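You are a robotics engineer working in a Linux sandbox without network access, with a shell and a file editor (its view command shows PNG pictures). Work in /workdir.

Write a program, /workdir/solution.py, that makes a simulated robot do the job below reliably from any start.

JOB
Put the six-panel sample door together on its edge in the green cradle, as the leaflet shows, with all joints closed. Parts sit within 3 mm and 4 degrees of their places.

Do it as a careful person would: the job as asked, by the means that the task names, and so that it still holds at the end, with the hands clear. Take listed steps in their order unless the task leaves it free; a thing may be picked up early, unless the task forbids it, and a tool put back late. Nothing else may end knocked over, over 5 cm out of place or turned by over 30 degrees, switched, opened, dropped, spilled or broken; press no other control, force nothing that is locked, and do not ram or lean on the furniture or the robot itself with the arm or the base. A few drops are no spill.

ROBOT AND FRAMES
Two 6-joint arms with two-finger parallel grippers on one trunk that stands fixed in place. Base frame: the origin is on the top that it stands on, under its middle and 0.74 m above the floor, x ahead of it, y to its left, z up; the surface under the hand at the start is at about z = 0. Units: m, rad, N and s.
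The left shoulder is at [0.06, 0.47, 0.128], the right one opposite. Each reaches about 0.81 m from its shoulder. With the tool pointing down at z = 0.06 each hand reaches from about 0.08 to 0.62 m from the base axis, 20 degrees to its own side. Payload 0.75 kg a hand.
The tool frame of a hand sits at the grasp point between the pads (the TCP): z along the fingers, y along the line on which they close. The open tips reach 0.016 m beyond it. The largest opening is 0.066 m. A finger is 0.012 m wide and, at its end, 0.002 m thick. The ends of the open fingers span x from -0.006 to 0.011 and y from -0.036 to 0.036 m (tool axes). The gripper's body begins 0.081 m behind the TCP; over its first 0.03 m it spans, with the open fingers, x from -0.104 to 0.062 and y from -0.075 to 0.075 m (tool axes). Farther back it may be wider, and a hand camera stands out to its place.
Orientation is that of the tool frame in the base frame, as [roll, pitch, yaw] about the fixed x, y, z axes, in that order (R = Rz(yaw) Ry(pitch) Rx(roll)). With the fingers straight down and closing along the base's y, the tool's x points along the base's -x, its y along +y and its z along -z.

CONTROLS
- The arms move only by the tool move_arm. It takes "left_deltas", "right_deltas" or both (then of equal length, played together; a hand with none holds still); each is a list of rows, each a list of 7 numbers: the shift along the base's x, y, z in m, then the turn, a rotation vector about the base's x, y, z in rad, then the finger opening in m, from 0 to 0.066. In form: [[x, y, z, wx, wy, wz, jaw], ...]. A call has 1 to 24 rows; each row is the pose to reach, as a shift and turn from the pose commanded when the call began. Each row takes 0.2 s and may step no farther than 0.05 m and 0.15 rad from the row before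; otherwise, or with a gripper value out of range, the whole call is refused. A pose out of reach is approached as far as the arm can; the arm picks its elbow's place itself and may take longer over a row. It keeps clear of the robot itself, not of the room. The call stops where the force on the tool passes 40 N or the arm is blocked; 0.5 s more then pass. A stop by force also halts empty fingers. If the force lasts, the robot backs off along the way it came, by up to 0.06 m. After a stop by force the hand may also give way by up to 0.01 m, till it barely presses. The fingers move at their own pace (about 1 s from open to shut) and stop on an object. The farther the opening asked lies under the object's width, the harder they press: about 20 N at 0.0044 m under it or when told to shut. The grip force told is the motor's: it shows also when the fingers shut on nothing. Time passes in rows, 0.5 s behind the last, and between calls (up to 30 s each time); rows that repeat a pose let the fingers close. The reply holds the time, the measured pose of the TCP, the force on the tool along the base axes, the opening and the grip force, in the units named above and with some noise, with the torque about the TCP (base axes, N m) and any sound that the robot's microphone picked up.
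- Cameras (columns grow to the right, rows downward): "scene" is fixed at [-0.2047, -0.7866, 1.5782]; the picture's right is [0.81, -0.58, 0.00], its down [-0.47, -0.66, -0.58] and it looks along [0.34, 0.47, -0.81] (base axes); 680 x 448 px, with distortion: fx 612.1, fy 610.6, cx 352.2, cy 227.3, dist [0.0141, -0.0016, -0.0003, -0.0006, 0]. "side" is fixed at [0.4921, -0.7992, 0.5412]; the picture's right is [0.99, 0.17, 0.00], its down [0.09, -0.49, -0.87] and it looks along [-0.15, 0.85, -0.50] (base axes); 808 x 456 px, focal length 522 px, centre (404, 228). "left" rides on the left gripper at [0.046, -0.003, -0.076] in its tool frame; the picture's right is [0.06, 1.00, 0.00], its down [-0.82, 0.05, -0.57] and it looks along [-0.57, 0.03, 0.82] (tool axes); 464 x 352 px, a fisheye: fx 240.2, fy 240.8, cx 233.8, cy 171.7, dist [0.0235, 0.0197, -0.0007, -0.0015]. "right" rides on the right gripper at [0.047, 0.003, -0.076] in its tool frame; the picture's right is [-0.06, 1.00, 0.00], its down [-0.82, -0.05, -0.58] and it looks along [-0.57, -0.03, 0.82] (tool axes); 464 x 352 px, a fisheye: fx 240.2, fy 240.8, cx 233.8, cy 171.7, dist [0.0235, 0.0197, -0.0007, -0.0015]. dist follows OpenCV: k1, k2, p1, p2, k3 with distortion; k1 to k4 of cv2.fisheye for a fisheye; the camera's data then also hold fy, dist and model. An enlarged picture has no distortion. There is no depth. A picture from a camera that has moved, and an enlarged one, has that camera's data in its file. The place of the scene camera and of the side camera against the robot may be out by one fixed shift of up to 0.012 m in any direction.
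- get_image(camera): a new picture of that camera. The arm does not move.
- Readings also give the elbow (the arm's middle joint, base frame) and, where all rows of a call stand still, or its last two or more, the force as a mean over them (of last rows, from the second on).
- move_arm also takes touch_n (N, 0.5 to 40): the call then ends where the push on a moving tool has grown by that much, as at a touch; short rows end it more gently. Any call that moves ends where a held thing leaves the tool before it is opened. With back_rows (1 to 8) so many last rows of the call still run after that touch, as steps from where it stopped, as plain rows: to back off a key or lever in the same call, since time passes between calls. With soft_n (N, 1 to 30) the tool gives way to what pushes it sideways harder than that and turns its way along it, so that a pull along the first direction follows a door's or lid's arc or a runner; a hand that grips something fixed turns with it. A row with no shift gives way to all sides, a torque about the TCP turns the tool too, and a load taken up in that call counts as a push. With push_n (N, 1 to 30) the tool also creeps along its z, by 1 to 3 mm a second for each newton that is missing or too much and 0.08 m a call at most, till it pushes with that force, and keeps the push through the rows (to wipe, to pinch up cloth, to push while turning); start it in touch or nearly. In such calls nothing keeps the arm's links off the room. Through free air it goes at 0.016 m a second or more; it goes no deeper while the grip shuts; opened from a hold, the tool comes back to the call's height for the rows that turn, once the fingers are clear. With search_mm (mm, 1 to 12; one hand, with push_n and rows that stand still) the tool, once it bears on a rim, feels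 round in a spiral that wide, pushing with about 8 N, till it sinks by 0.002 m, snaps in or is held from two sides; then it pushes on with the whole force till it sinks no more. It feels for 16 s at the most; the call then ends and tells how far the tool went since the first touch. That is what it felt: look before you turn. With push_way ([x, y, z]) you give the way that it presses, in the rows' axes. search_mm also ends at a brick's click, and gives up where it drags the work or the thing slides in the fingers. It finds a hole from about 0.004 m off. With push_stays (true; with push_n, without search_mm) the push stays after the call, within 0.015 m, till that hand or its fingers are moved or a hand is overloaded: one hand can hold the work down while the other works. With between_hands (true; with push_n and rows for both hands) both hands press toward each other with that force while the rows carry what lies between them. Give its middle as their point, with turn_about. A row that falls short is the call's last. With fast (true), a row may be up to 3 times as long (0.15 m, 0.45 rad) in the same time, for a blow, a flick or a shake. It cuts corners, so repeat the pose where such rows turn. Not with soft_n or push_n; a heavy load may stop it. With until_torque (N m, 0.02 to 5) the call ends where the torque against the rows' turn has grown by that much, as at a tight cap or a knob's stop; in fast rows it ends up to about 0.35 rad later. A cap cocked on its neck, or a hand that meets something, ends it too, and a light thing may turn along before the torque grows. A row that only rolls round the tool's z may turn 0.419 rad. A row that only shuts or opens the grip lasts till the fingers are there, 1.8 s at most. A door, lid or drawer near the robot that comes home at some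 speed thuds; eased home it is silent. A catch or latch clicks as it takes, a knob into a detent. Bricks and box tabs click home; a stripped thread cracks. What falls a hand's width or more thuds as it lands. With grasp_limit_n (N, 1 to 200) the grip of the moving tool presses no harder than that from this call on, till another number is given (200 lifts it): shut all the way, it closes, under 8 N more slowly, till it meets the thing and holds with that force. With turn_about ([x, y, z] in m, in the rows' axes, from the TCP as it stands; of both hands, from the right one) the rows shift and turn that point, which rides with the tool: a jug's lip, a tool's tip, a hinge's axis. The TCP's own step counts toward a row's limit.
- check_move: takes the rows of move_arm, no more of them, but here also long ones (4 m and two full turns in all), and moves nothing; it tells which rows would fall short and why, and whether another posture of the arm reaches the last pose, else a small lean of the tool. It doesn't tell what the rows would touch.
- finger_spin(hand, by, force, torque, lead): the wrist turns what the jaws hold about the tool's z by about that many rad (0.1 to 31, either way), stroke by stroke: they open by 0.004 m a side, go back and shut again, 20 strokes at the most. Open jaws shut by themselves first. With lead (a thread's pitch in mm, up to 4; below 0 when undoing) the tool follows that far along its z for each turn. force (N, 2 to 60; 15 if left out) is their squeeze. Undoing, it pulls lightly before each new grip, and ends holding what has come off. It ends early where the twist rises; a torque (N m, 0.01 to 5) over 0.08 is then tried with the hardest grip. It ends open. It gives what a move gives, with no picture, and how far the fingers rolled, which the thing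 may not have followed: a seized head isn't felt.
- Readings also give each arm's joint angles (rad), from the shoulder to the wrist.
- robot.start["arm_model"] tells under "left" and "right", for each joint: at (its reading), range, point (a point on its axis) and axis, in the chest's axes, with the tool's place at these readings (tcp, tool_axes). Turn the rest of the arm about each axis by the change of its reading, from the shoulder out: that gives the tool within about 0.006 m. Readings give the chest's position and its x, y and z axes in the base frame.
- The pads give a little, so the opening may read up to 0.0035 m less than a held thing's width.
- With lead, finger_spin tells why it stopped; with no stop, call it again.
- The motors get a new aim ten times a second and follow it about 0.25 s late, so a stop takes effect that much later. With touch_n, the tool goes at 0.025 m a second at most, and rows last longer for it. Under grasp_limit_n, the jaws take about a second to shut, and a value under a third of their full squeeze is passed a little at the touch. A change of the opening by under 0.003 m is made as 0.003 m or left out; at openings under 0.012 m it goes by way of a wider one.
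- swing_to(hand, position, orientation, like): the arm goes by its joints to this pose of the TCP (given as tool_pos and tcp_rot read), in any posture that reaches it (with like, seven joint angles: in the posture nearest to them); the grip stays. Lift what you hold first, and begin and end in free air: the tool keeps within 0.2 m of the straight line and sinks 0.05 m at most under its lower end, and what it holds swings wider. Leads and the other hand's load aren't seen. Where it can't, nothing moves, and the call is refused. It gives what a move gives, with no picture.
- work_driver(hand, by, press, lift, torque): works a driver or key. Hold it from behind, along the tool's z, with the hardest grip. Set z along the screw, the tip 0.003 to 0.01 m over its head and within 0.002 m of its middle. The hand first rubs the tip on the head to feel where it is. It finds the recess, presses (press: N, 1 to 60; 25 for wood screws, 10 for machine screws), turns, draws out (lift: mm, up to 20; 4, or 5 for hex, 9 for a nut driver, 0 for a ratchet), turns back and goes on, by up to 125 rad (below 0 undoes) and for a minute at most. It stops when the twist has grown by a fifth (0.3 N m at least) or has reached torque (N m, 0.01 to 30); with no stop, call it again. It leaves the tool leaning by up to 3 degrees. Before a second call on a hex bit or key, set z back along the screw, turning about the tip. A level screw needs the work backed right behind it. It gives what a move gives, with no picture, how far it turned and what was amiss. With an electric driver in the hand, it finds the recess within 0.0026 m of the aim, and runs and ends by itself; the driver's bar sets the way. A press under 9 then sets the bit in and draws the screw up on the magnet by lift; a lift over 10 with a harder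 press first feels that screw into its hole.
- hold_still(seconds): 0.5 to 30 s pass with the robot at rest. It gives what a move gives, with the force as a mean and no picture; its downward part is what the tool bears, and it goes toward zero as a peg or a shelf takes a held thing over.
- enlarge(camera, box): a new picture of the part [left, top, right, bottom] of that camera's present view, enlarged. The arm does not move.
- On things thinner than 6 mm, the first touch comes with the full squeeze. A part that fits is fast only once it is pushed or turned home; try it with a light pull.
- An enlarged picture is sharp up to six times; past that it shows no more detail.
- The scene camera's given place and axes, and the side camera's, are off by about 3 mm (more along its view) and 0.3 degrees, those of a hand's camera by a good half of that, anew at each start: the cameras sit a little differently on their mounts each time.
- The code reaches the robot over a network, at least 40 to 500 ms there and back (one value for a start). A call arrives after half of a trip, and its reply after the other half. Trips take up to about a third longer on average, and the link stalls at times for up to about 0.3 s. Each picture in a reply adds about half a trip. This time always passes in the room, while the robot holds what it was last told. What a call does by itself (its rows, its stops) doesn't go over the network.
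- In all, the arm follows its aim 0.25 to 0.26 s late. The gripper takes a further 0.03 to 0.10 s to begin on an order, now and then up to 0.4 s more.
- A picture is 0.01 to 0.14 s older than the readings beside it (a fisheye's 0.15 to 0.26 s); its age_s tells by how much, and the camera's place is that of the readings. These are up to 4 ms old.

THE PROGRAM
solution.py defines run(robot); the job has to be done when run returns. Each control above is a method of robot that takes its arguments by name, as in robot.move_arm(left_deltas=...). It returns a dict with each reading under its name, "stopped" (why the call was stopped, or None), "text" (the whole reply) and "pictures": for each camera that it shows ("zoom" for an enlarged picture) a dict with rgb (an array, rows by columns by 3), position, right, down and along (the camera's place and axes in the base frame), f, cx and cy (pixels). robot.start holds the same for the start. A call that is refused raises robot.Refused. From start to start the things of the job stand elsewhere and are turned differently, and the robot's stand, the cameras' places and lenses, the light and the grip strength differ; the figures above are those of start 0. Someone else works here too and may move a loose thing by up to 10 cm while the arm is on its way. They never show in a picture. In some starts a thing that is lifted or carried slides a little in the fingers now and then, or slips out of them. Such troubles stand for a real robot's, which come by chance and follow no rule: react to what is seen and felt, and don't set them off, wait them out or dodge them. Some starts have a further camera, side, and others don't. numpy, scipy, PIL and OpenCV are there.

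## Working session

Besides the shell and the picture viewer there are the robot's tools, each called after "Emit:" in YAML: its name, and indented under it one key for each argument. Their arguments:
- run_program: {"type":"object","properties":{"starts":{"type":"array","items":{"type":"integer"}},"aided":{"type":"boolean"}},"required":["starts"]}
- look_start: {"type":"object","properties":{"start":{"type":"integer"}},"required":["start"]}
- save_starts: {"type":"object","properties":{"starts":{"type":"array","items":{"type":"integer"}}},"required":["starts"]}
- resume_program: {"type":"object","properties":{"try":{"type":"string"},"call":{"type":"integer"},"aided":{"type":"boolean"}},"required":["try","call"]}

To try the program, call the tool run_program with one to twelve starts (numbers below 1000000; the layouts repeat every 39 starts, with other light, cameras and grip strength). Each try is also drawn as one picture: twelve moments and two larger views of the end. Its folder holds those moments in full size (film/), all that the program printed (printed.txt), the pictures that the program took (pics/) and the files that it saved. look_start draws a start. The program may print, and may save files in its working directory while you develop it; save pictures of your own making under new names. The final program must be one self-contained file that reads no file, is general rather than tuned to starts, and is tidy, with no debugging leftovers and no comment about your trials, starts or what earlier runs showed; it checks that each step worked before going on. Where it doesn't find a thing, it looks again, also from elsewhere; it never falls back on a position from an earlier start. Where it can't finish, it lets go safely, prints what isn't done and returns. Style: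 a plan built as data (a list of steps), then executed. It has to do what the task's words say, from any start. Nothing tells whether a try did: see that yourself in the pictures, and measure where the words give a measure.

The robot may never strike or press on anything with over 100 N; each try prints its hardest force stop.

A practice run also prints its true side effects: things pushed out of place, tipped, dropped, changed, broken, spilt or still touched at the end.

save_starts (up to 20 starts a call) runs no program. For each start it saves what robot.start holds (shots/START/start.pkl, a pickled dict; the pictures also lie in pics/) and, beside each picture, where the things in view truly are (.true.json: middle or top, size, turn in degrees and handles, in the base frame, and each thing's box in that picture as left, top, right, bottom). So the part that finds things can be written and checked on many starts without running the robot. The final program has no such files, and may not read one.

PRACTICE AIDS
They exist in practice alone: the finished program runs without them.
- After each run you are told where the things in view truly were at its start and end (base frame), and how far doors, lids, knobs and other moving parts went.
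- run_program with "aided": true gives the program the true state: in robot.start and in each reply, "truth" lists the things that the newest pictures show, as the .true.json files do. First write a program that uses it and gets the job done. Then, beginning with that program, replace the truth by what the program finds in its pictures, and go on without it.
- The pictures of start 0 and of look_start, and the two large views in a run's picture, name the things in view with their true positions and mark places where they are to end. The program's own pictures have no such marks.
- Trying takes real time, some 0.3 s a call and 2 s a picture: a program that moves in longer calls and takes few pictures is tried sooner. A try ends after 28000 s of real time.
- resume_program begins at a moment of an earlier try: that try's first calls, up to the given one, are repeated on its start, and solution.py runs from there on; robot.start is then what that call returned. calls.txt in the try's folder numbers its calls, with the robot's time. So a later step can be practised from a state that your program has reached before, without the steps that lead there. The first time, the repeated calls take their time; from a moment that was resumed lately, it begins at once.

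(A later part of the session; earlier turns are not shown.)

```bash
cd /workdir; cat src/40_belief.py src/50_arm.py
```

```text
# ---------------------------------------------------------------- what is believed

STOCK = {"cradle": 1, "leaflet": 1, "rest": 2, "stile": 2, "end rail": 2, "middle rail": 2,
         "long muntin": 2, "short muntin": 1, "large panel": 4, "small panel": 2}
FIXTURES, PARTS = list(STOCK)[:3], list(STOCK)[3:]
MADE_OF = {wood: [kind for kind in PARTS if SHAPES[kind].material[0] == wood] for wood in (OAK, WALNUT)}


class Thing:
    """Its frame is in the base frame or, while a hand holds it, in that hand's tool frame."""

    def __init__(self, kind, frame, rows):
        self.kind, self.shape, self.frame, self.rows = kind, SHAPES[kind], frame, rows
        self.holder = None
        self.place = None       # its place in the door, once it is there
        self.groove_seen = False


class Belief:
    """A Kalman filter over the errors of both arms and the poses of all things.

    An arm has 24 errors: of its joints, its foot, its camera's mount, and a wobble of the tool that
    is forgotten as the arm moves on. A thing's error is a small shift and turn in its own axes.
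    """
    OFFSETS, FOOT, WOBBLE, MOUNT = range(4)
    PRIOR = np.array([np.array([1.5, 0.8, 0.8, 3.5, 2.0, 1.5]) * DEG, spread(4, 0.4),
                      spread(0.6, 0.15), spread(2, 0.2)])
    NOISE = spread(0.1, 0.04)       # of one reading

    def __init__(self, start):
        self.chain = {hand: Chain(start, hand) for hand in HANDS}
        self.errors = np.zeros((len(HANDS), 4, 6))
        self.cov = np.diag(np.tile(self.PRIOR.ravel(), len(HANDS)) ** 2)
        self.things, self.angles, self.opening = [], {}, {}
        self.corner = np.array([0.74, 0.58, 0])     # of the walls; the nearest it can be, until it is seen
        self.random = np.random.default_rng(0)
        self.mount = {hand: inverse(read_tool(start, hand)) @ camera_frame(start["pictures"][hand]) for hand in HANDS}
        for hand in HANDS:
            self.angles[hand] = self.chain[hand].solve(read_tool(start, hand))[0]
            self.opening[hand] = start[hand + "_gripper_width"]

    # -- the arms

    @staticmethod
    def rows(hand, group):
        first = 24 * HANDS.index(hand) + 6 * group
        return slice(first, first + 6)

    def error(self, hand, group):
        return self.errors[HANDS.index(hand), group]

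    def foot(self, hand):
        shoulder = pose(self.chain[hand].shoulder)
        return shoulder @ nudge(self.error(hand, self.FOOT)) @ inverse(shoulder)

    def links(self, hand, angles=None):
        """Where the upper arm, the forearm and the tool truly are at these readings."""
        angles = self.angles[hand] if angles is None else angles
        upper, fore, tool = self.chain[hand].links(angles + self.error(hand, self.OFFSETS))
        foot = self.foot(hand)
        return foot @ upper, foot @ fore, foot @ tool @ nudge(self.error(hand, self.WOBBLE))

    def tool(self, hand, angles=None):
        return self.links(hand, angles)[2]

    def lens(self, hand):
        return self.mount[hand] @ nudge(self.error(hand, self.MOUNT))

    def camera(self, hand):
        return self.tool(hand) @ self.lens(hand)

    def solve(self, hand, tools, reserve=0.0):
        """The readings at which the tool truly has these poses, and the strain of those postures."""
        chain = self.chain[hand]
        angles, spare = chain.solve(inverse(self.foot(hand)) @ tools @ inverse(nudge(self.error(hand, self.WOBBLE))))
        angles = angles - self.error(hand, self.OFFSETS)
        return angles, chain.strain(angles, spare, reserve)

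    def tool_gain(self, hand):
        """The tool's twist about the base origin for each error."""
        chain, gain = self.chain[hand], np.zeros((6, len(self.cov)))
        gain[:, self.rows(hand, self.OFFSETS)] = chain.twists(self.angles[hand] + self.error(hand, self.OFFSETS))
        gain[:, self.rows(hand, self.FOOT)] = adjoint(pose(chain.shoulder))
        gain[:, self.rows(hand, self.WOBBLE)] = adjoint(self.tool(hand))
        return gain

    def camera_gain(self, hand):
        gain = self.tool_gain(hand)
        gain[:, self.rows(hand, self.MOUNT)] = adjoint(self.camera(hand))
        return gain

    def note_tool(self, hand, read):
        """Takes in a new reading of the tool's pose."""
        angles = self.chain[hand].solve(read)[0]
        kept = np.exp(-np.linalg.norm(angles - self.angles[hand]) / 0.6)
        rows = self.rows(hand, self.WOBBLE)
        self.error(hand, self.WOBBLE)[:] *= kept
        self.cov[rows] *= kept
        self.cov[:, rows] *= kept
        self.loosen(rows, np.hypot(self.PRIOR[self.WOBBLE] * np.sqrt(1 - kept ** 2), self.NOISE))
        self.angles[hand] = angles

    def set_arms(self, angles, opening):
        for hand in HANDS:
            self.note_tool(hand, self.chain[hand].tool(angles[hand]))
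        self.opening = dict(opening)

    def robot_bodies(self, hand, own_view):
        upper, fore, tool = self.links(hand)
        fingers = [(FINGER, tool @ frame) for frame in finger_frames(self.opening[hand])]
        return fingers + [(PALM, tool), (UPPER_ARM, upper), (FOREARM, fore)] + ([] if own_view else [(LENS, tool)])

    # -- the things

    def add(self, kind, frame, doubt):
        thing = Thing(kind, frame, slice(len(self.cov), len(self.cov) + 6))
        self.cov = np.pad(self.cov, (0, 6))
        self.things.append(thing)
        self.loosen(thing.rows, doubt)
        return thing

    def remove(self, thing):
        self.cov = np.delete(np.delete(self.cov, thing.rows, 0), thing.rows, 1)
        self.things.remove(thing)
        for index, other in enumerate(self.things):
            first = self.errors.size + 6 * index
            other.rows = slice(first, first + 6)

    def lacking(self, kinds=STOCK):
        return [kind for kind in kinds if sum(thing.kind == kind for thing in self.things) < STOCK[kind]]

    def frame(self, thing):
        return self.tool(thing.holder) @ thing.frame if thing.holder else thing.frame

    def gain(self, thing):
        gain = self.tool_gain(thing.holder) if thing.holder else np.zeros((6, len(self.cov)))
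        gain[:, thing.rows] = adjoint(self.frame(thing))
        return gain

    def held_by(self, hand):
        return next((thing for thing in self.things if thing.holder == hand), None)

    def hand_to(self, thing, holder):
        """From now on the thing goes with this hand, or stays where it is if there is none."""
        frame, gain = self.frame(thing), self.gain(thing)
        change = np.eye(len(self.cov))
        change[thing.rows] = adjoint(inverse(frame)) @ (gain - self.tool_gain(holder) if holder else gain)
        self.cov = change @ self.cov @ change.T
        thing.holder, thing.frame = holder, inverse(self.tool(holder)) @ frame if holder else frame

    def turn_over(self, thing, half_turn):
        change = np.eye(len(self.cov))
        change[thing.rows, thing.rows] = adjoint(inverse(half_turn))
        self.cov = change @ self.cov @ change.T
        thing.frame = thing.frame @ half_turn

    def loosen(self, rows, doubt):
        self.cov[rows, rows] += np.diag(doubt ** 2)

    def loosen_thing(self, thing, doubt, about=None):
        """The thing may have moved by this much in the axes of a frame: the base's at its middle, if none is given."""
        frame = self.frame(thing)
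        gain = adjoint(inverse(frame) @ (pose(frame[:3, 3]) if about is None else about)) * doubt
        self.cov[thing.rows, thing.rows] += gain @ gain.T

    def apply(self, change):
        self.errors = self.errors + change[:self.errors.size].reshape(self.errors.shape)
        for thing in self.things:
            thing.frame = thing.frame @ nudge(change[thing.rows])

    def measure(self, gain, miss, doubt):
        """Takes in that gain @ errors = miss, to within doubt."""
        kalman = self.cov @ gain.T @ np.linalg.inv(gain @ self.cov @ gain.T + np.diag(doubt ** 2))
        self.apply(kalman @ miss)
        self.cov = self.cov - kalman @ gain @ self.cov

    def put(self, thing, base, place, doubt):
        """Whatever was known of a thing, it now has this place on another, to within doubt."""
        change = np.eye(len(self.cov))
        thing.frame = base.frame @ place
        change[thing.rows] = adjoint(inverse(thing.frame)) @ self.gain(base)
        self.cov = change @ self.cov @ change.T
        self.loosen(thing.rows, doubt)

    def tie(self, thing, base, place, doubt):
        """Takes in that a thing has this place on another, to within doubt."""
        gain = adjoint(inverse(thing.frame)) @ (self.gain(thing) - self.gain(base))
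        self.measure(gain, gap(inverse(thing.frame) @ base.frame @ place, np.eye(4)), doubt)

    def note_grasp(self, thing, hand):
        """The thing now goes with this hand, square between its pads."""
        self.hand_to(thing, hand)
        pads = self.tool(hand) @ pose(PAD)
        self.loosen_thing(thing, spread((0.8, 2, 0.8), (3, 1.5, 3)), pads)
        held = inverse(pose(PAD)) @ thing.frame
        normal = max(np.r_[held[:3, :3].T, -held[:3, :3].T], key=lambda axis: axis[1])
        lean = np.cross(normal, EY)
        gain = adjoint(inverse(pads)) @ (self.gain(thing) - self.tool_gain(hand))
        self.measure(gain[[1, 3, 5]], np.array([-held[:3, 3] @ normal, lean[0], lean[2]]), spread(0.5, 1)[[1, 3, 5]])

    def loosen_grip(self, thing, slide, swing):
        """A held thing may have slid by so many mm and swung by so many degrees between the pads."""
        self.loosen_thing(thing, spread((slide, 0.2, slide), (0.35, swing, 0.35)), self.tool(thing.holder) @ pose(PAD))

    def copy(self):
        twin = copy.copy(self)
        twin.errors, twin.cov, twin.things = self.errors.copy(), self.cov.copy(), list(map(copy.copy, self.things))
        twin.angles, twin.opening = dict(self.angles), dict(self.opening)
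        return twin

    # -- pictures

    def bodies(self, viewer):
        robot = [body for hand in HANDS for body in self.robot_bodies(hand, hand == viewer)]
        return [(thing.shape, self.frame(thing)) for thing in self.things] + robot

    def edges(self, picture, root, wanted):
        """The edges that a picture should show, and by how many pixels each error in root's columns shifts them."""
        edges = Edges(picture, self.camera(picture.hand), self.bodies(picture.hand), wanted)
        gain, eye = np.zeros((len(edges.body), root.shape[1])), self.camera_gain(picture.hand)
        for index in np.unique(edges.body):
            chosen = edges.body == index
            gain[chosen] = edges.rows[chosen] @ ((self.gain(self.things[index]) - eye) @ root)
        return edges, gain

    def fit(self, picture, wanted):
        """The errors that fit a picture best, their covariance, the fit's score and each thing's support."""
        root = np.linalg.cholesky(self.cov + 1e-13 * np.eye(len(self.cov)))
        u, left_out = np.zeros(len(root)), []
        for attempt in range(3):
            trial = self.copy()
            trial.apply(root @ u)
            edges, gain = trial.edges(picture, root, wanted)
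            if len(gain) < 8:
                return None
            offset, doubt, before = -gain @ u, np.linalg.norm(gain, axis=1), gain @ u
            edges.seek(np.clip(3 * doubt, 6, 110 if attempt == 0 else 12))
            starts = [u]
            if attempt == 0 and np.percentile(doubt / edges.blur, 90) > 2:
                sizes, ways = np.linalg.eigh(gain.T @ gain)
                ways = ways[:, sizes > 1]
                starts += list(guess_widely(edges, gain @ ways, offset, self.random) @ ways.T)
            use = ~np.isin(edges.body, left_out)
            fits = [settle(edges, gain, offset, start, (4, 3, 2, 1.5, 1.5), use) for start in starts]
            scores = [edges.score(offset + gain @ fit[0], 1.5 * edges.blur) - 0.5 * fit[0] @ fit[0] for fit in fits]
            u, information, matched = fits[int(np.argmax(scores))]
            support = edges.support(matched)
            poor = [index for index, share in support.items() if share < 0.35]
            if poor == left_out and np.abs(gain @ u - before).max() < 3:
                break
            left_out = poor
        merit = max(scores) - np.where(edges.mixed, 0.25, 0.14).sum()
        return Fit(root @ u, root @ np.linalg.solve(information, root.T), merit, support, edges, matched)

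    def see(self, picture):
        """Takes in a picture. Gives the support of each thing that it should show well.

        Loose things that it does not show where expected may have slid a little, on the table or in the fingers.
        """
        everything = range(len(self.things))
        fit = self.fit(picture, everything) if self.things else None
        if fit is None:
            return {}
        trial = self.copy()
        poor = [trial.things[index] for index, share in fit.support.items() if share < 0.55]
        poor = [thing for thing in poor if thing.place is None and thing.kind in ["rest", *PARTS]]
        for thing in poor:
            if thing.holder:
                trial.loosen_grip(thing, 5, 8)
            else:
                trial.loosen_thing(thing, spread((4, 4, 1.5), 2))
        second = poor and trial.fit(picture, everything)
        if second and second.merit > fit.merit + 1.5:
            fit = second
        if max(fit.support.values(), default=0) > 0.45:
            self.take(fit)
        return {self.things[index]: share for index, share in fit.support.items()}

    def take(self, fit):
        self.apply(fit.change)
        self.cov = fit.cov


@dataclass
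class Fit:
    change: np.ndarray
    cov: np.ndarray
    merit: float        # above 0 if its edges are found more often than by chance
    support: dict
    edges: Edges
    matched: np.ndarray


def read_tool(reply, hand):
    return pose(reply[hand + "_tool_pos"], Rotation.from_euler("xyz", reply[hand + "_tcp_rot"]).as_matrix())


# ---------------------------------------------------------------- moving an arm

WIDE = 0.066
WHOLE_VIEW = (72, 10, 392, 260)


class Softness:
    """How far beyond its place a joint has to be aimed: by its sag to bear the weight, and by its play to move.

    Both follow from the load. A Kalman filter learns an offset of each sag, a factor of each play, and by
    how much the robot's commanded pose differs from the noted one (a shift, and a turn in the tool's axes).
    """
    STIFFNESS = np.array([43, 240, 240, 65, 115, 30])       # N m per rad
    FRICTION = np.array([4.5, 2.2, 3.5, 1.0, 2.1, 4.7]) * 1e-3
    PRIOR = np.r_[np.full(6, 1.5e-3), np.full(6, 0.12)]

    def __init__(self, chain):
        self.chain, self.learnt, self.cov = chain, np.zeros(12), np.diag(np.r_[self.PRIOR ** 2, np.zeros(6)])

    def at(self, angles, load):
        sag = self.chain.torques(angles, load) / self.STIFFNESS
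        return sag + self.learnt[:6], (self.FRICTION + 0.5 * np.abs(sag)) * (1 + self.learnt[6:])

    def travel(self, far):
        kept = np.exp(-far / np.repeat([1.5, 30], 6))
        self.learnt = self.learnt * kept
        kept = np.r_[kept, np.ones(6)]
        self.cov = self.cov * np.outer(kept, kept) + np.diag(np.r_[self.PRIOR, np.zeros(6)] ** 2 * (1 - kept ** 2))

    def doubt_command(self):
        self.cov[12:, 12:] += np.diag(spread(4, 0.8) ** 2)

    def learn(self, angles, load, aim, way):
        """Takes in where joints came to rest that were driven toward an aim in free air. Gives the command's error."""
        sag, play = self.at(angles, load)
        driven, tool = np.abs(way) == 1, self.chain.tool(angles)
        joints = np.linalg.inv(adjoint(pose(-tool[:3, 3])) @ self.chain.twists(angles))
        noise = (joints * spread(0.35, 0.08))[driven]
        gain = np.c_[np.eye(6), np.diag(way * play), -joints[:, :3], -joints[:, 3:] @ tool[:3, :3]][driven]
        miss = (aim - angles - sag - way * play)[driven]
        total = gain @ self.cov @ gain.T + noise @ noise.T + np.eye(len(miss)) * 0.7e-3 ** 2
        total *= max(1, miss @ np.linalg.solve(total, miss) / 10)
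        kalman = self.cov @ gain.T @ np.linalg.inv(total)
        self.learnt, self.cov = self.learnt + kalman[:12] @ miss, self.cov - kalman @ gain @ self.cov
        return kalman[12:] @ miss


class Arm:
    """Moves one arm by its readings, making up for sag and friction, and takes its camera's pictures."""

    def __init__(self, robot, belief, hand):
        self.robot, self.belief, self.hand, self.chain = robot, belief, hand, belief.chain[hand]
        self.softness = Softness(self.chain)
        self.command = self.guess_command()
        self.jaw = WIDE
        self.fisheye = {key: value for key, value in robot.start["pictures"][hand].items() if key != "rgb"}

    @property
    def load(self):
        held = self.belief.held_by(self.hand)
        return held.shape.weight if held else 0

    @property
    def angles(self):
        return self.belief.angles[self.hand]

    @property
    def tool(self):
        return self.belief.tool(self.hand)

    @property
    def opening(self):
        return self.belief.opening[self.hand]

    def guess_command(self):
        """At the start and after a stop the robot is told to stay where it is, which the readings show only roughly."""
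        self.softness.doubt_command()
        return shifted(self.chain.tool(self.angles + self.softness.at(self.angles, self.load)[0]), -1.7 * MM * EZ)

    def send(self, aims, **options):
        """Plays rows of commanded tool poses. Tells why the robot stopped, if it did."""
        for first in range(0, len(aims), 24):
            rows = [[*map(float, gap(aim, self.command)), float(self.jaw)] for aim in aims[first:first + 24]]
            reply = self.robot.move_arm(**{self.hand + "_deltas": rows}, **options)
            self.command = aims[first + len(rows) - 1]
            for hand in HANDS:
                self.belief.note_tool(hand, read_tool(reply, hand))
                self.belief.opening[hand] = reply[hand + "_gripper_width"]
            stopped = reply["stopped"] or ("out of reach" if "out of reach" in reply["text"] else "")
            if stopped:
                self.command = self.guess_command()
            self.check_loads(stopped)
            if stopped:
                return stopped
        return None

    def check_loads(self, stopped):
        for part in self.belief.things:
            if part.holder and (self.belief.opening[part.holder] < 3 * MM
                                or part.holder == self.hand and "held thing" in stopped):
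                self.belief.hand_to(part, None)
                raise Lost(part)

    def follow(self, path, pace=1.0, free=True, **options):
        """Drives the readings through these joint angles. In free air it learns from where they end."""
        path = np.vstack([self.angles, path])
        self.softness.travel(np.linalg.norm(path[-1] - path[0]))
        sag, play = self.softness.at(path, self.load)
        way = np.sign(np.diff(path, axis=0)) * np.minimum(np.abs(path[1:] - path[0]) / 1e-3, 1)
        aims, relaxed = path + sag + np.vstack([way[:1], way]) * play, self.chain.solve(self.command)[0]
        if pace < 1:        # take up the play first, so that all joints start together
            rows = np.vstack([self.paced(np.array([relaxed, aims[0]]), 1), self.paced(aims, pace)])
        else:
            rows = self.paced(np.vstack([relaxed, aims[1:]]), pace)
        rows = np.vstack([rows, [aims[-1]] * 3, path[-1] + sag[-1]])    # at last the joints relax, or they would creep on
        stopped = self.send(self.chain.tool(rows), **options)
        if free and not stopped:
            error = self.softness.learn(self.angles, self.load, aims[-1], way[-1])
            self.command = shifted(self.command, error[:3]) @ pose(axes=turn(error[3:]))
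        return stopped

    def paced(self, aims, pace):
        """Rows along a path of joint angles, with a gentle start and end."""
        fine = np.vstack([np.linspace(a, b, 6)[1:] for a, b in zip(aims, aims[1:])] + [aims[-1:]])
        fine = np.vstack([aims[:1], fine])
        tools = self.chain.tool(fine)
        turns = Rotation.from_matrix(tools[1:, :3, :3] @ tools[:-1, :3, :3].transpose(0, 2, 1)).magnitude()
        steps = np.max([np.linalg.norm(np.diff(tools[:, :3, 3], axis=0), axis=1) / 0.042, turns / 0.135,
                        np.abs(np.diff(fine, axis=0)).max(1) / 0.18], axis=0)
        along = np.r_[0, np.cumsum(steps / pace + 1e-9)]
        count = int(np.ceil(along[-1] + 0.6))
        speed = np.ones(count)
        speed[[0, -1]] = 0.7
        marks = np.cumsum(speed) / speed.sum() * along[-1]
        return np.array([np.interp(marks, along, column) for column in fine.T]).T

    def line(self, goal):
        """The readings along a straight line to a true pose of the tool."""
        start = self.tool
        way = gap(goal, start)
        count = 1 + int(max(np.linalg.norm(way[:3]) / 0.008, np.linalg.norm(way[3:]) / 0.05))
        return self.belief.solve(self.hand, np.array([moved(start, way * (i + 1) / count) for i in range(count)]))[0]

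    def slide(self, goal, pace=0.4, **options):
        return self.follow(self.line(goal), pace, **options)

    def settle(self, goal, within, focus=np.eye(4), tries=3):
        """Brings a frame that rides with the tool to within these shifts and turns (base axes) of its goal."""
        for attempt in range(tries + 1):
            miss = gap(goal @ focus, self.tool @ focus) / within
            size = np.linalg.norm(miss)
            if size < 1 or attempt == tries:
                return size
            twists = self.chain.twists(self.angles + self.belief.error(self.hand, Belief.OFFSETS))
            gain = adjoint(pose(-(self.tool @ focus)[:3, 3])) @ twists / within[:, None]
            reluctance = np.diag(self.softness.at(self.angles, self.load)[1] / 1e-4 / size)        # sticky joints are moved least
            step = np.linalg.solve(gain.T @ gain + reluctance ** 2, gain.T @ miss)
            if self.follow([self.angles + step]):
                return np.inf

    def set_jaw(self, opening):
        self.jaw = float(np.clip(opening, 0, WIDE))
        return self.send([self.command])

    def picture(self, points=None):
        """A picture of the whole view, or enlarged on some points in the base frame."""
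        box = WHOLE_VIEW
        if points is not None:
            pixels = lens_pixels(self.fisheye, carry(inverse(self.belief.camera(self.hand)), points))
            middle = np.clip((pixels.min(0) + pixels.max(0)) / 2, 40, [424, 312])
            half = np.clip(np.ptp(pixels, axis=0).max() / 2 + 8, 38, 150)
            box = np.clip(np.r_[middle - half, middle + half], 0, [464, 352] * 2)
        return Picture(self.hand, self.robot.enlarge(camera=self.hand, box=[int(edge) for edge in box])["pictures"]["zoom"])
```

```bash
cd /workdir; cat src/60_space.py src/70_search.py
```

```text
# ---------------------------------------------------------------- free space, routes and viewpoints

def other(hand):
    return HANDS[1 - HANDS.index(hand)]


def surroundings(belief, things):
    """The boxes of what stands on the table: walls, the robot's post and feet, and these things."""
    feet = [FOOT.at(pose(chain.shoulder)) for chain in belief.chain.values()]
    return Boxes.join([WALLS.at(pose(belief.corner)), POST, *feet]
                      + [thing.shape.boxes.at(belief.frame(thing)) for thing in things])


class Space:
    """What one arm has to keep clear of."""

    def __init__(self, belief, hand, without=(), also=(), other_arm=True):
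        self.belief, self.hand = belief, hand
        things = [thing for thing in belief.things
                  if thing not in without and thing.holder != hand and (other_arm or not thing.holder)]
        self.boxes = Boxes.join([SLAB, surroundings(belief, things), *also])
        if other_arm:
            self.avoid(other(hand), [belief.angles[other(hand)]])

    def body(self, hand, angles, opening, load=None):
        """An arm's boxes at some readings; the load's boxes are given in the tool's axes."""
        upper, fore, tool = self.belief.links(hand, angles)
        gripper = hand_boxes(opening) if load is None else Boxes.join([hand_boxes(opening), load])
        return Boxes.join([UPPER_ARM.boxes.at(upper), FOREARM.boxes.at(fore), gripper.at(tool)])

    def avoid(self, hand, postures):
        """Keeps clear of the other arm in these postures too."""
        bodies = [self.body(hand, angles, self.belief.opening[hand]) for angles in postures]
        self.boxes = Boxes.join([self.boxes] + bodies)

    def clearance(self, angles, opening, load=None):
        return self.body(self.hand, angles, opening, load).clearance(self.boxes)

    def present(self, angles):
        """The clearance with the jaws and the load as they are now."""
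        held = self.belief.held_by(self.hand)
        return self.clearance(angles, self.belief.opening[self.hand], held and held.shape.boxes.at(held.frame))

    def stopovers(self, ends):
        """Postures that a route may lead through: above its ends, drawn back from them, and at random."""
        belief, random = self.belief, self.belief.random
        inward = belief.chain[self.hand].shoulder * [1, 1, 0]
        tools = [shifted(tool, up * EZ + back * unit(inward - tool[:3, 3] * [1, 1, 0]) - out * tool[:3, 2])
                 for tool in belief.tool(self.hand, ends)
                 for up, back, out in itertools.product((0, 0.05, 0.11, 0.19), (0, 0.1), (0, 0.06))][1:]
        angles, strain = belief.solve(self.hand, np.array(tools))
        share = random.random((120, 6))
        scattered = share * ends[0] + (1 - share) * ends[1] + random.normal(0, 0.3, (120, 6)) - [0, 0.2, 0, 0, 0, 0]
        angles = np.vstack([angles[np.isfinite(strain)], scattered])
        return angles[np.isfinite(belief.solve(self.hand, belief.tool(self.hand, angles))[1]) & (angles[:, 4] > 0.25)]

    def route(self, goal, margin=0.025):
        """Corners of a free way through joint space, from a road map whose edges are checked as needed."""
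        ends = np.array([self.belief.angles[self.hand], goal])
        allowed = self.present(ends) - 1.5 * MM
        nodes = self.stopovers(ends)
        nodes = np.vstack([ends, nodes[self.present(nodes) > np.minimum(margin, allowed.max() + 0.01)]])
        lengths = np.linalg.norm((nodes[:, None] - nodes) * [1, 1, 1, 0.5, 0.6, 0.4], axis=2) + 0.2
        if self.belief.held_by(self.hand):      # a load is carried low
            heights = self.belief.tool(self.hand, nodes)[:, 2, 3]
            lengths *= 1 + 5 * (heights[:, None] + heights)
        checked = set()
        for _ in range(400):
            far, before = dijkstra(lengths, indices=0, return_predecessors=True)
            if not np.isfinite(far[1]):
                break
            way = [1]
            while way[0]:
                way.insert(0, before[way[0]])
            for a, b in set(zip(way, way[1:])) - checked:
                path = np.linspace(nodes[a], nodes[b], 3 + int(np.abs(nodes[a] - nodes[b]).max() / 0.035))
                need = (allowed + 0.04 * np.linalg.norm(path[:, None] - ends, axis=2)).min(1)
                if (self.present(path) < np.minimum(margin, need)).any():
                    lengths[a, b] = lengths[b, a] = np.inf
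                    break
                checked.add((a, b))
            else:
                return nodes[way[1:]]
        if margin > 0.015:
            return self.route(goal, 0.012)
        raise NoWay(f"the {self.hand} arm has no free way")

    def viewpoints(self, points, way, within=25, far=(0.17, 0.30)):
        """Postures, the best first, in which the camera sees these points, looking about this way."""
        belief, random, count = self.belief, self.belief.random, 1500
        aside = random.normal(0, within * DEG, (count, 3))
        along = unit(unit(np.asarray(way, float)) + aside)
        distance = random.uniform(*far, count)
        side = unit(np.cross(along, random.normal(size=(count, 3))))
        axes = np.stack([np.cross(side, along), side, along], axis=2) @ turn(12 * DEG * EY)
        eyes = points.mean(0) - distance[:, None] * along
        tools = poses(eyes - axes @ belief.lens(self.hand)[:3, 3], axes)
        angles, cost = belief.solve(self.hand, tools)
        cost += 0.5 * (aside ** 2).sum(1) / (within * DEG) ** 2 + 10 * distance
        cost += 0.4 * np.linalg.norm(angles - belief.angles[self.hand], axis=1)
        rays = (points - eyes[:, None]) @ axes
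        pitch = np.arctan2(-rays[..., 0], rays[..., 2]) / DEG      # between the picture's top and the fingertips
        cost += 0.5 * np.maximum(np.abs(pitch - 11) - 13, 0).mean(1)
        best = np.argsort(cost)[:min(200, np.isfinite(cost).sum())]
        best = best[self.present(angles[best]) > 0.028][:25] if len(best) else best
        bodies = [(thing.shape, belief.frame(thing)) for thing in belief.things]
        bodies += belief.robot_bodies(other(self.hand), False)
        for index in best:
            depth = cast_scene(bodies, eyes[index], points - eyes[index])[0]
            cost[index] += 6 * np.mean((1 - depth) * distance[index] > 0.025)
        return angles[best[np.argsort(cost[best])]]


# ---------------------------------------------------------------- finding things on the table

CELL = 3 * MM       # of maps of the table
COARSE = 4          # pixels
MAP_X, MAP_Y = np.arange(-0.03, 0.86, CELL), np.arange(-0.70, 0.70, CELL)
HALF_TURNS = [np.eye(4), spin(EZ, 180), spin(EX, 180), spin(EY, 180)]
ALIKE = {"stile": HALF_TURNS[:2], "end rail": HALF_TURNS[::2]}      # turns that change nothing; all four if not listed
FLAT, UPRIGHT = [spin(EX, -90)], [np.eye(4)]
RESTING = {"stile": FLAT + UPRIGHT + [spin(EX, 180)], "rail": FLAT + [spin(EY, 90), spin(EY, -90)],
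           "muntin": UPRIGHT + FLAT, "panel": FLAT + UPRIGHT}       # the first is how they are laid out
LYING = {"stile": spread((3, 0.1, 3), (0.1, 4, 0.1)), "rail": spread((3, 0.1, 3), (0.1, 4, 0.1)),
         "muntin": spread((3, 3, 0.1), (0.1, 0.1, 4))}      # how well a map tells their poses then, in their own axes
FILLINGS = sorted(set(itertools.permutations(["small panel", "large panel", "large panel"])))       # of a rest


def family(kind):
    return kind.split()[-1]


def alike(kind):
    return ALIKE.get(kind, HALF_TURNS)


class View:
    """A picture kept with the readings that go with it, and what its colours suggest."""

    def __init__(self, belief, picture):
        self.picture, self.angles, self.opening = picture, dict(belief.angles), dict(belief.opening)
        logs = np.log(cv2.resize(picture.rgb, None, fx=0.5, fy=0.5, interpolation=cv2.INTER_AREA))
        self.lit = (logs.max(2) > np.log(62)).astype(np.float32)
        grey = (self.lit > 0) & (np.abs(logs[..., 0] - logs[..., 2]) < 0.35) & (logs[..., 1] < logs[..., ::2].mean(2))
        red, green, blue = np.moveaxis(logs - np.median(logs[grey] if grey.any() else logs[0], axis=0), 2, 0)
        glare = ramp(logs[..., 0], np.log(240), np.log(252))
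        wood = ramp(red - blue + 0.15 * glare, 0.3, 0.5) * ramp(red - green + 0.25 * glare, 0.06, 0.14)
        reddish = ramp((red - green) / np.maximum(red - blue, 0.1), 0.43, 0.51)
        self.signs = {"wood": wood, OAK: wood * (1 - reddish), WALNUT: wood * reddish,
                      "green": ramp(green - (red + blue) / 2, 0.13, 0.22),
                      "paper": ramp(red + 2 * (red - blue), 0.1, 0.4) * ramp(blue, -0.05, 0.05),
                      "wall": np.clip(green - (red + blue) / 2, 0, 0.1)}

    def recall(self, belief):
        """Sets a belief's arms to where they were when the picture was taken."""
        belief.set_arms(self.angles, self.opening)
        return belief

    def expected(self, belief):
        """The camera's pose, and coarse pictures of the depth, the body and the material that it should see."""
        then, picture = self.recall(belief.copy()), self.picture
        camera = then.camera(picture.hand)
        pixels = np.stack(np.meshgrid(*[np.arange(size // COARSE) for size in picture.size]), 2) * COARSE + 1.5
        rays = picture.rays(pixels.reshape(-1, 2)) @ camera[:3, :3].T
        hits = cast_scene(then.bodies(picture.hand), camera[:3, 3], rays)[:3]
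        return camera, *(hit.reshape(pixels.shape[:2]).astype(np.float32) for hit in hits)


def ramp(value, low, high):
    return np.clip((value - low) / (high - low), 0, 1)


def map_cells(height):
    return np.stack(np.broadcast_arrays(MAP_X[:, None], MAP_Y, height), 2)


def resting_poses(random, kind, places):
    """Poses in which a part lies on the table at some places, any way up and turned at random."""
    ways = [(way @ turned)[:3, :3] for way in RESTING[family(kind)] for turned in HALF_TURNS]
    yaws = Rotation.from_rotvec(random.uniform(0, 2 * np.pi, (len(places), 1)) * EZ)
    axes = yaws.as_matrix() @ random.choice(ways, len(places))
    return poses(np.c_[places[:, :2], np.abs(axes[:, 2]) @ SHAPES[kind].high], axes)


class Outlines:
    """Where some views show a sort of wood although the belief holds none there, and where they do not."""

    def __init__(self, belief, views, wood):
        self.belief, self.layers = belief, []
        for view in views:
            camera, depth, _, material = view.expected(belief)
            odds = cv2.resize((2 * view.signs[wood] - 1) * view.lit, depth.shape[::-1], interpolation=cv2.INTER_AREA)
            odds[np.isin(material, (PAPER, ROOM)) & (odds > 0)] *= 0.2      # the leaflet has pictures of wood
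            odds[cv2.dilate(np.isin(material, (wood, ROBOT)).astype(np.uint8), np.ones((3, 3))) > 0] = 0
            self.layers.append((view.picture, camera, np.pad(depth, 1), np.pad(odds, 1)))

    def odds(self, points):
        """For each view its camera's place, and how much it speaks for the wood at these points, from -1 to 1."""
        for picture, camera, depth, odds in self.layers:
            local = carry(inverse(camera), points)
            local[..., 2] = np.maximum(local[..., 2], 1e-4)
            cell = np.clip((picture.project(local) + 0.5) / COARSE + 1, 0, np.array(depth.shape[::-1]) - 1).astype(int)
            cell = cell[..., 1], cell[..., 0]
            yield camera[:3, 3], odds[cell] * (local[..., 2] < depth[cell] + 4 * MM)

    def occupancy(self, points):
        odds = np.array([odds for _, odds in self.odds(points)])
        return odds.sum(0) / (np.abs(odds).sum(0) + 0.5)

    def cover(self, shape, frames):
        """For each pose of a shape, the area that speaks for it less that against it, and both together."""
        points, facings = (vectors @ frames[:, :3, :3].transpose(0, 2, 1) for vectors in shape.skin)
        total = np.zeros((2, len(frames)))
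        for eye, odds in self.odds(points + frames[:, None, :3, 3]):
            areas = odds * np.maximum((facings * unit(eye - frames[:, None, :3, 3])).sum(2), 0)
            total += areas.sum(1), np.abs(areas).sum(1)
        return total

    def spots(self):
        """Where there seems to be such wood, the largest spots first."""
        heights = np.array([0.008, 0.025, 0.05, 0.08])
        occupancy = np.array([self.occupancy(map_cells(height)) - height for height in heights])
        wood = cv2.morphologyEx((occupancy.max(0) > 0.4).astype(np.uint8), cv2.MORPH_OPEN, np.ones((3, 3)))
        count, labels = cv2.connectedComponents(wood)
        worth, cells = np.maximum(occupancy.max(0), 0) ** 4, map_cells(heights[occupancy.argmax(0)])
        order = 1 + np.argsort(-np.bincount(labels.ravel(), worth.ravel(), count)[1:])
        return [np.average(cells[labels == label], 0, worth[labels == label]) for label in order[:6]]

    def likely_poses(self, kind, spot):
        """A few poses of a part near a spot that cover the wood best and go through nothing, from a random search."""
        shape, random, solid = SHAPES[kind], self.belief.random, surroundings(self.belief, self.belief.things)

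        def merit(frames):
            sunk = -shape.boxes.at(frames).clearance(solid, 0.0)
            below = np.abs(frames[:, 2, :3]) @ shape.high - frames[:, 2, 3]
            return self.cover(shape, frames)[0] * (1 - ramp(sunk, 0.009, 0.025)) * (1 - ramp(below, 0.002, 0.02))

        places = spot + random.normal(0, 0.033, (6000, 3))
        places = random.choice(places[np.argsort(-self.occupancy(places))[:250]], 4000)
        frames = np.vstack([resting_poses(random, kind, places[:1500]), random_poses(random, places[1500:])])
        merits = merit(frames)
        for keep, size in zip((120, 80, 60, 40, 30, 20, 20, 12, 12, 12), np.geomspace(0.01, 0.0012, 10)):
            steps = random.normal(0, size, (1200, 6)) * (random.random((1200, 6)) < 0.6)
            steps[:keep] = 0
            steps = poses(steps[:, :3], Rotation.from_rotvec(steps[:, 3:] / shape.levers).as_matrix())
            brood = frames[np.argsort(-merits)[:keep]] @ steps.reshape(-1, keep, 4, 4)
            merits = merit(brood.reshape(-1, 4, 4)).reshape(-1, keep)
            frames, merits = brood[merits.argmax(0), np.arange(keep)], merits.max(0)
        chosen = []
        for frame in frames[np.argsort(-merits)]:
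            if all(shape.apart(frame @ turned, known) > 6 * MM for known in chosen for turned in HALF_TURNS):
                chosen.append(frame)
        return chosen[:3]


@dataclass
class Guess:
    kind: str
    frame: np.ndarray
    doubt: np.ndarray
    panels: tuple = ()      # in the slots of a rest

    def add_to(self, belief):
        thing = belief.add(self.kind, self.frame, self.doubt)
        for kind, slot in zip(self.panels, SLOTS):
            panel = belief.add(kind, self.frame, np.zeros(6))
            belief.put(panel, thing, pose([0, slot * MM, 0.042]), spread((2, 0.6, 0.3), (2, 0.3, 0.4)))
        return thing


class Search:
    """Finds what some views show and the belief does not hold yet."""

    def __init__(self, belief, views):
        self.belief, self.views, self.prior = belief, views, belief.cov.copy()

    def review(self):
        """Takes all views in anew, so that none of them counts twice."""
        angles, opening, known = dict(self.belief.angles), self.belief.opening, len(self.prior)
        self.belief.cov[:known, :known] = self.prior
        self.prior = self.belief.cov.copy()
        for view in self.views:
            view.recall(self.belief).see(view.picture)
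        self.belief.set_arms(angles, opening)

    def chart(self, sign, height):
        """A map of how much the views show a sign at some height where no known body hides the spot."""
        cells = map_cells(height)
        total, weight = np.zeros((2, *cells.shape[:2]))
        for view in self.views:
            camera, _, body, _ = view.expected(self.belief)
            bare = cv2.resize(cv2.erode((body < 0).astype(np.float32), np.ones((3, 3))), view.lit.shape[::-1])
            local = carry(inverse(camera), cells)
            local[..., 2] = np.maximum(local[..., 2], 1e-4)
            where = np.clip(view.picture.project(local) / 2 - 0.25, -9, 999).astype(np.float32)
            worth = cv2.remap(bare * view.lit, where, None, cv2.INTER_LINEAR)
            worth *= (camera[2, 3] * 0.3 / ((cells - camera[:3, 3]) ** 2).sum(2)) ** 2
            total += worth * cv2.remap(view.signs[sign], where, None, cv2.INTER_LINEAR)
            weight += worth
        return (total / (weight + 0.01)).astype(np.float32), weight

    @staticmethod
    def match(chart, inside, around, yaws):
        """The best place for boxes inside which a map is high and around which it is low: (score, pose)."""
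        reach = int(np.linalg.norm(np.abs(around.frames[:, :2, 3]) + around.half.max(1)[:, None], axis=1).max() / CELL) + 2
        best = (-1.0, np.eye(4))
        for yaw in yaws:
            masks = np.zeros((2, 2 * reach + 1, 2 * reach + 1), np.uint8)
            for mask, boxes in zip(masks, (inside, around)):
                for frame, half in zip(boxes.frames, boxes.half):
                    corners = carry(spin(EZ, yaw) @ frame, block(*half))[:, 1::-1] / CELL + reach
                    cv2.fillConvexPoly(mask, cv2.convexHull(np.round(corners * 16).astype(np.int32)), 1, shift=4)
            masks[1][masks[0] > 0] = 0
            scores = cv2.filter2D(chart, -1, masks[0] / masks[0].sum() - masks[1] / masks[1].sum(),
                                  borderType=cv2.BORDER_CONSTANT)
            i, j = np.unravel_index(scores.argmax(), scores.shape)
            if scores[i, j] > best[0]:
                best = (scores[i, j], pose([MAP_X[i], MAP_Y[j], 0]) @ spin(EZ, yaw))
        return best

    def footprint(self, chart, kind, resting=np.eye(4), step=5):
        """The best match of a kind of thing that rests on the table this way up: (score, pose)."""
        shape = SHAPES[kind]
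        resting = shifted(resting, -carry(resting, shape.corners)[:, 2].min() * EZ)
        boxes = shape.boxes.at(resting)
        score, frame = self.match(chart, Boxes(boxes.frames, boxes.half + 2 * MM),
                                  Boxes(boxes.frames, boxes.half + 14 * MM), np.arange(0, 180, step))
        return score, frame @ resting

    @staticmethod
    def wipe(chart, kind, frame):
        corners = carry(frame, SHAPES[kind].corners + np.sign(SHAPES[kind].corners) * 5 * MM)
        cells = np.round((corners[:, 1::-1] - [MAP_Y[0], MAP_X[0]]) / CELL).astype(np.int32)
        cv2.fillConvexPoly(chart, cv2.convexHull(cells), 0)

    def best_views(self, point, count):
        def size(view):
            camera = view.recall(self.belief.copy()).camera(view.picture.hand)
            local = carry(inverse(camera), point)
            share = view.picture.project(local) / view.picture.size
            inside = local[2] > 0 and 0.03 < share.min() and share.max() < 0.97
            return inside * (1 if share[1] < 0.5 else 0.6) / np.linalg.norm(local)
        return sorted(self.views, key=size, reverse=True)[:count]

    def weigh(self, guess, views):
        """Fits a guess to the edges in some views. Gives how well they bear it out, and the guess as fitted."""
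        trial = self.belief.copy()
        thing = guess.add_to(trial)
        wanted = range(len(self.belief.things), len(trial.things))
        for view in views:
            fit = view.recall(trial).fit(view.picture, wanted)
            if fit and max(fit.support.values(), default=0) > 0.4:
                trial.take(fit)
        fits = [view.recall(trial).fit(view.picture, wanted) for view in views]
        return sum(fit.merit for fit in fits if fit), replace(guess, frame=thing.frame)

    def add_best(self, weighed):
        merit, best = max(weighed, key=lambda pair: pair[0], default=(0, None))
        return best.add_to(self.belief) if merit > 0 else None

    def cradle(self):
        score, frame = self.footprint(self.chart("green", 0.012)[0], "cradle", step=3)
        if score > 0.2:
            if frame[1, 0] > 0:     # its x points to the right
                frame = frame @ spin(EZ, 180)
            self.belief.add("cradle", frame, spread((15, 15, 0.1), (0.03, 0.03, 4)))

    def leaflet(self):
        chart = self.chart("paper", 0.002)[0]
        score, frame = self.match(chart, Boxes.around([block(208, (0, 10), 1)]),
                                  Boxes.around([block(225, (-14, 10), 1)]), np.arange(-150, -29, 2))
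        if score > 0.2:
            self.belief.add("leaflet", frame @ pose([0, 0.097, 0]), spread((8, 8, 1), (1, 0.3, 1.5)))

    def walls(self):
        chart, weight = self.chart("wall", 0.0)
        for axis, marks, low in ((0, MAP_X, 0.72), (1, MAP_Y, 0.56)):
            profile = (chart * weight).sum(1 - axis) / (weight.sum(1 - axis) + 1e-6)
            rise = np.convolve(profile, [1] * 4 + [0] + [-1] * 4, "same") / 4 * (marks > low)
            if rise.max() > 0.01:
                self.belief.corner[axis] = marks[rise.argmax()] - 3 * MM

    def rests(self):
        """Finds the panel rests and what stands in each of their slots."""
        chart = self.chart("wood", 0.011)[0]
        while self.belief.lacking(["rest"]):
            score, frame = self.footprint(chart, "rest")
            if score < 0.4:
                return
            self.wipe(chart, "rest", frame)
            views, doubt = self.best_views(frame[:3, 3], 4), spread((4, 4, 0.1), (0.1, 0.1, 3))
            self.add_best(self.weigh(Guess("rest", frame @ spin(EZ, yaw), doubt, panels), views)
                          for yaw in (0, 90) for panels in FILLINGS)

    def laid_out(self, *families):
        for name in families:
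            if not any(family(thing.kind) == name for thing in self.belief.things):
                self.whole_family(name)

    def whole_family(self, name):
        """Finds all parts of a family that lie as they were laid out, or else none of them."""
        kinds = [kind for kind in PARTS if family(kind) == name]
        wanted, found = [kind for kind in kinds for _ in range(STOCK[kind])], []
        chart = self.chart("wood", 0.011)[0]

        def matches(chart):
            return [self.footprint(chart, kind, RESTING[name][0], 2 if name == "stile" else 6) for kind in kinds]

        while len(found) < len(wanted):
            (score, place), kind = max(zip(matches(chart), kinds), key=lambda match: match[0][0])
            if score < 0.4:
                return
            near = np.hypot(MAP_X[:, None] - place[0, 3], MAP_Y - place[1, 3]) < SHAPES[kind].high.max() + 0.03
            views = self.best_views(place[:3, 3], 4)
            weighed = {kind: self.weigh(Guess(kind, frame, LYING[name]), views)
                       for kind, (_, frame) in zip(kinds, matches(chart * near))}
            self.wipe(chart, kind, place)
            merit, best = max(weighed.values(), key=lambda pair: pair[0])
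            if merit > 0:
                self.wipe(chart, best.kind, best.frame)
                found.append(weighed)
        order = max(itertools.permutations(wanted), key=lambda order: sum(at[kind][0] for at, kind in zip(found, order)))
        for weighed, kind in zip(found, order):
            weighed[kind][1].add_to(self.belief)
        self.review()

    def fixtures(self):
        for kind, find in zip(FIXTURES, (self.cradle, self.leaflet, self.rests)):
            if self.belief.lacking([kind]):
                find()
                self.review()

    def stray(self, wood, spot, likely=()):
        """Finds a lacking part near a spot, however it lies. Some likely kinds and poses may be given."""
        views, weighed = self.best_views(spot, 5), []
        outlines = Outlines(self.belief, views, wood)
        guesses = [(kind, frame @ spin(EX, roll)) for kind in self.belief.lacking(MADE_OF[wood])
                   for frame in outlines.likely_poses(kind, spot)
                   for roll in (0, 90)[:1 + (family(kind) == "muntin")]]        # its outline is much the same either way
        for kind, frame in [*guesses, *likely]:
            doubt = np.r_[[2.5 * MM] * 3, np.minimum(3.5 * MM / SHAPES[kind].levers, 0.2)]
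            merit, guess = self.weigh(Guess(kind, frame, doubt), views)
            net, total = outlines.cover(SHAPES[kind], guess.frame[None])[:, 0]
            if net > 0.3 * total + 1e-4:
                weighed.append((merit * net / total, guess))
        if part := self.add_best(weighed):
            self.review()
        return part
```

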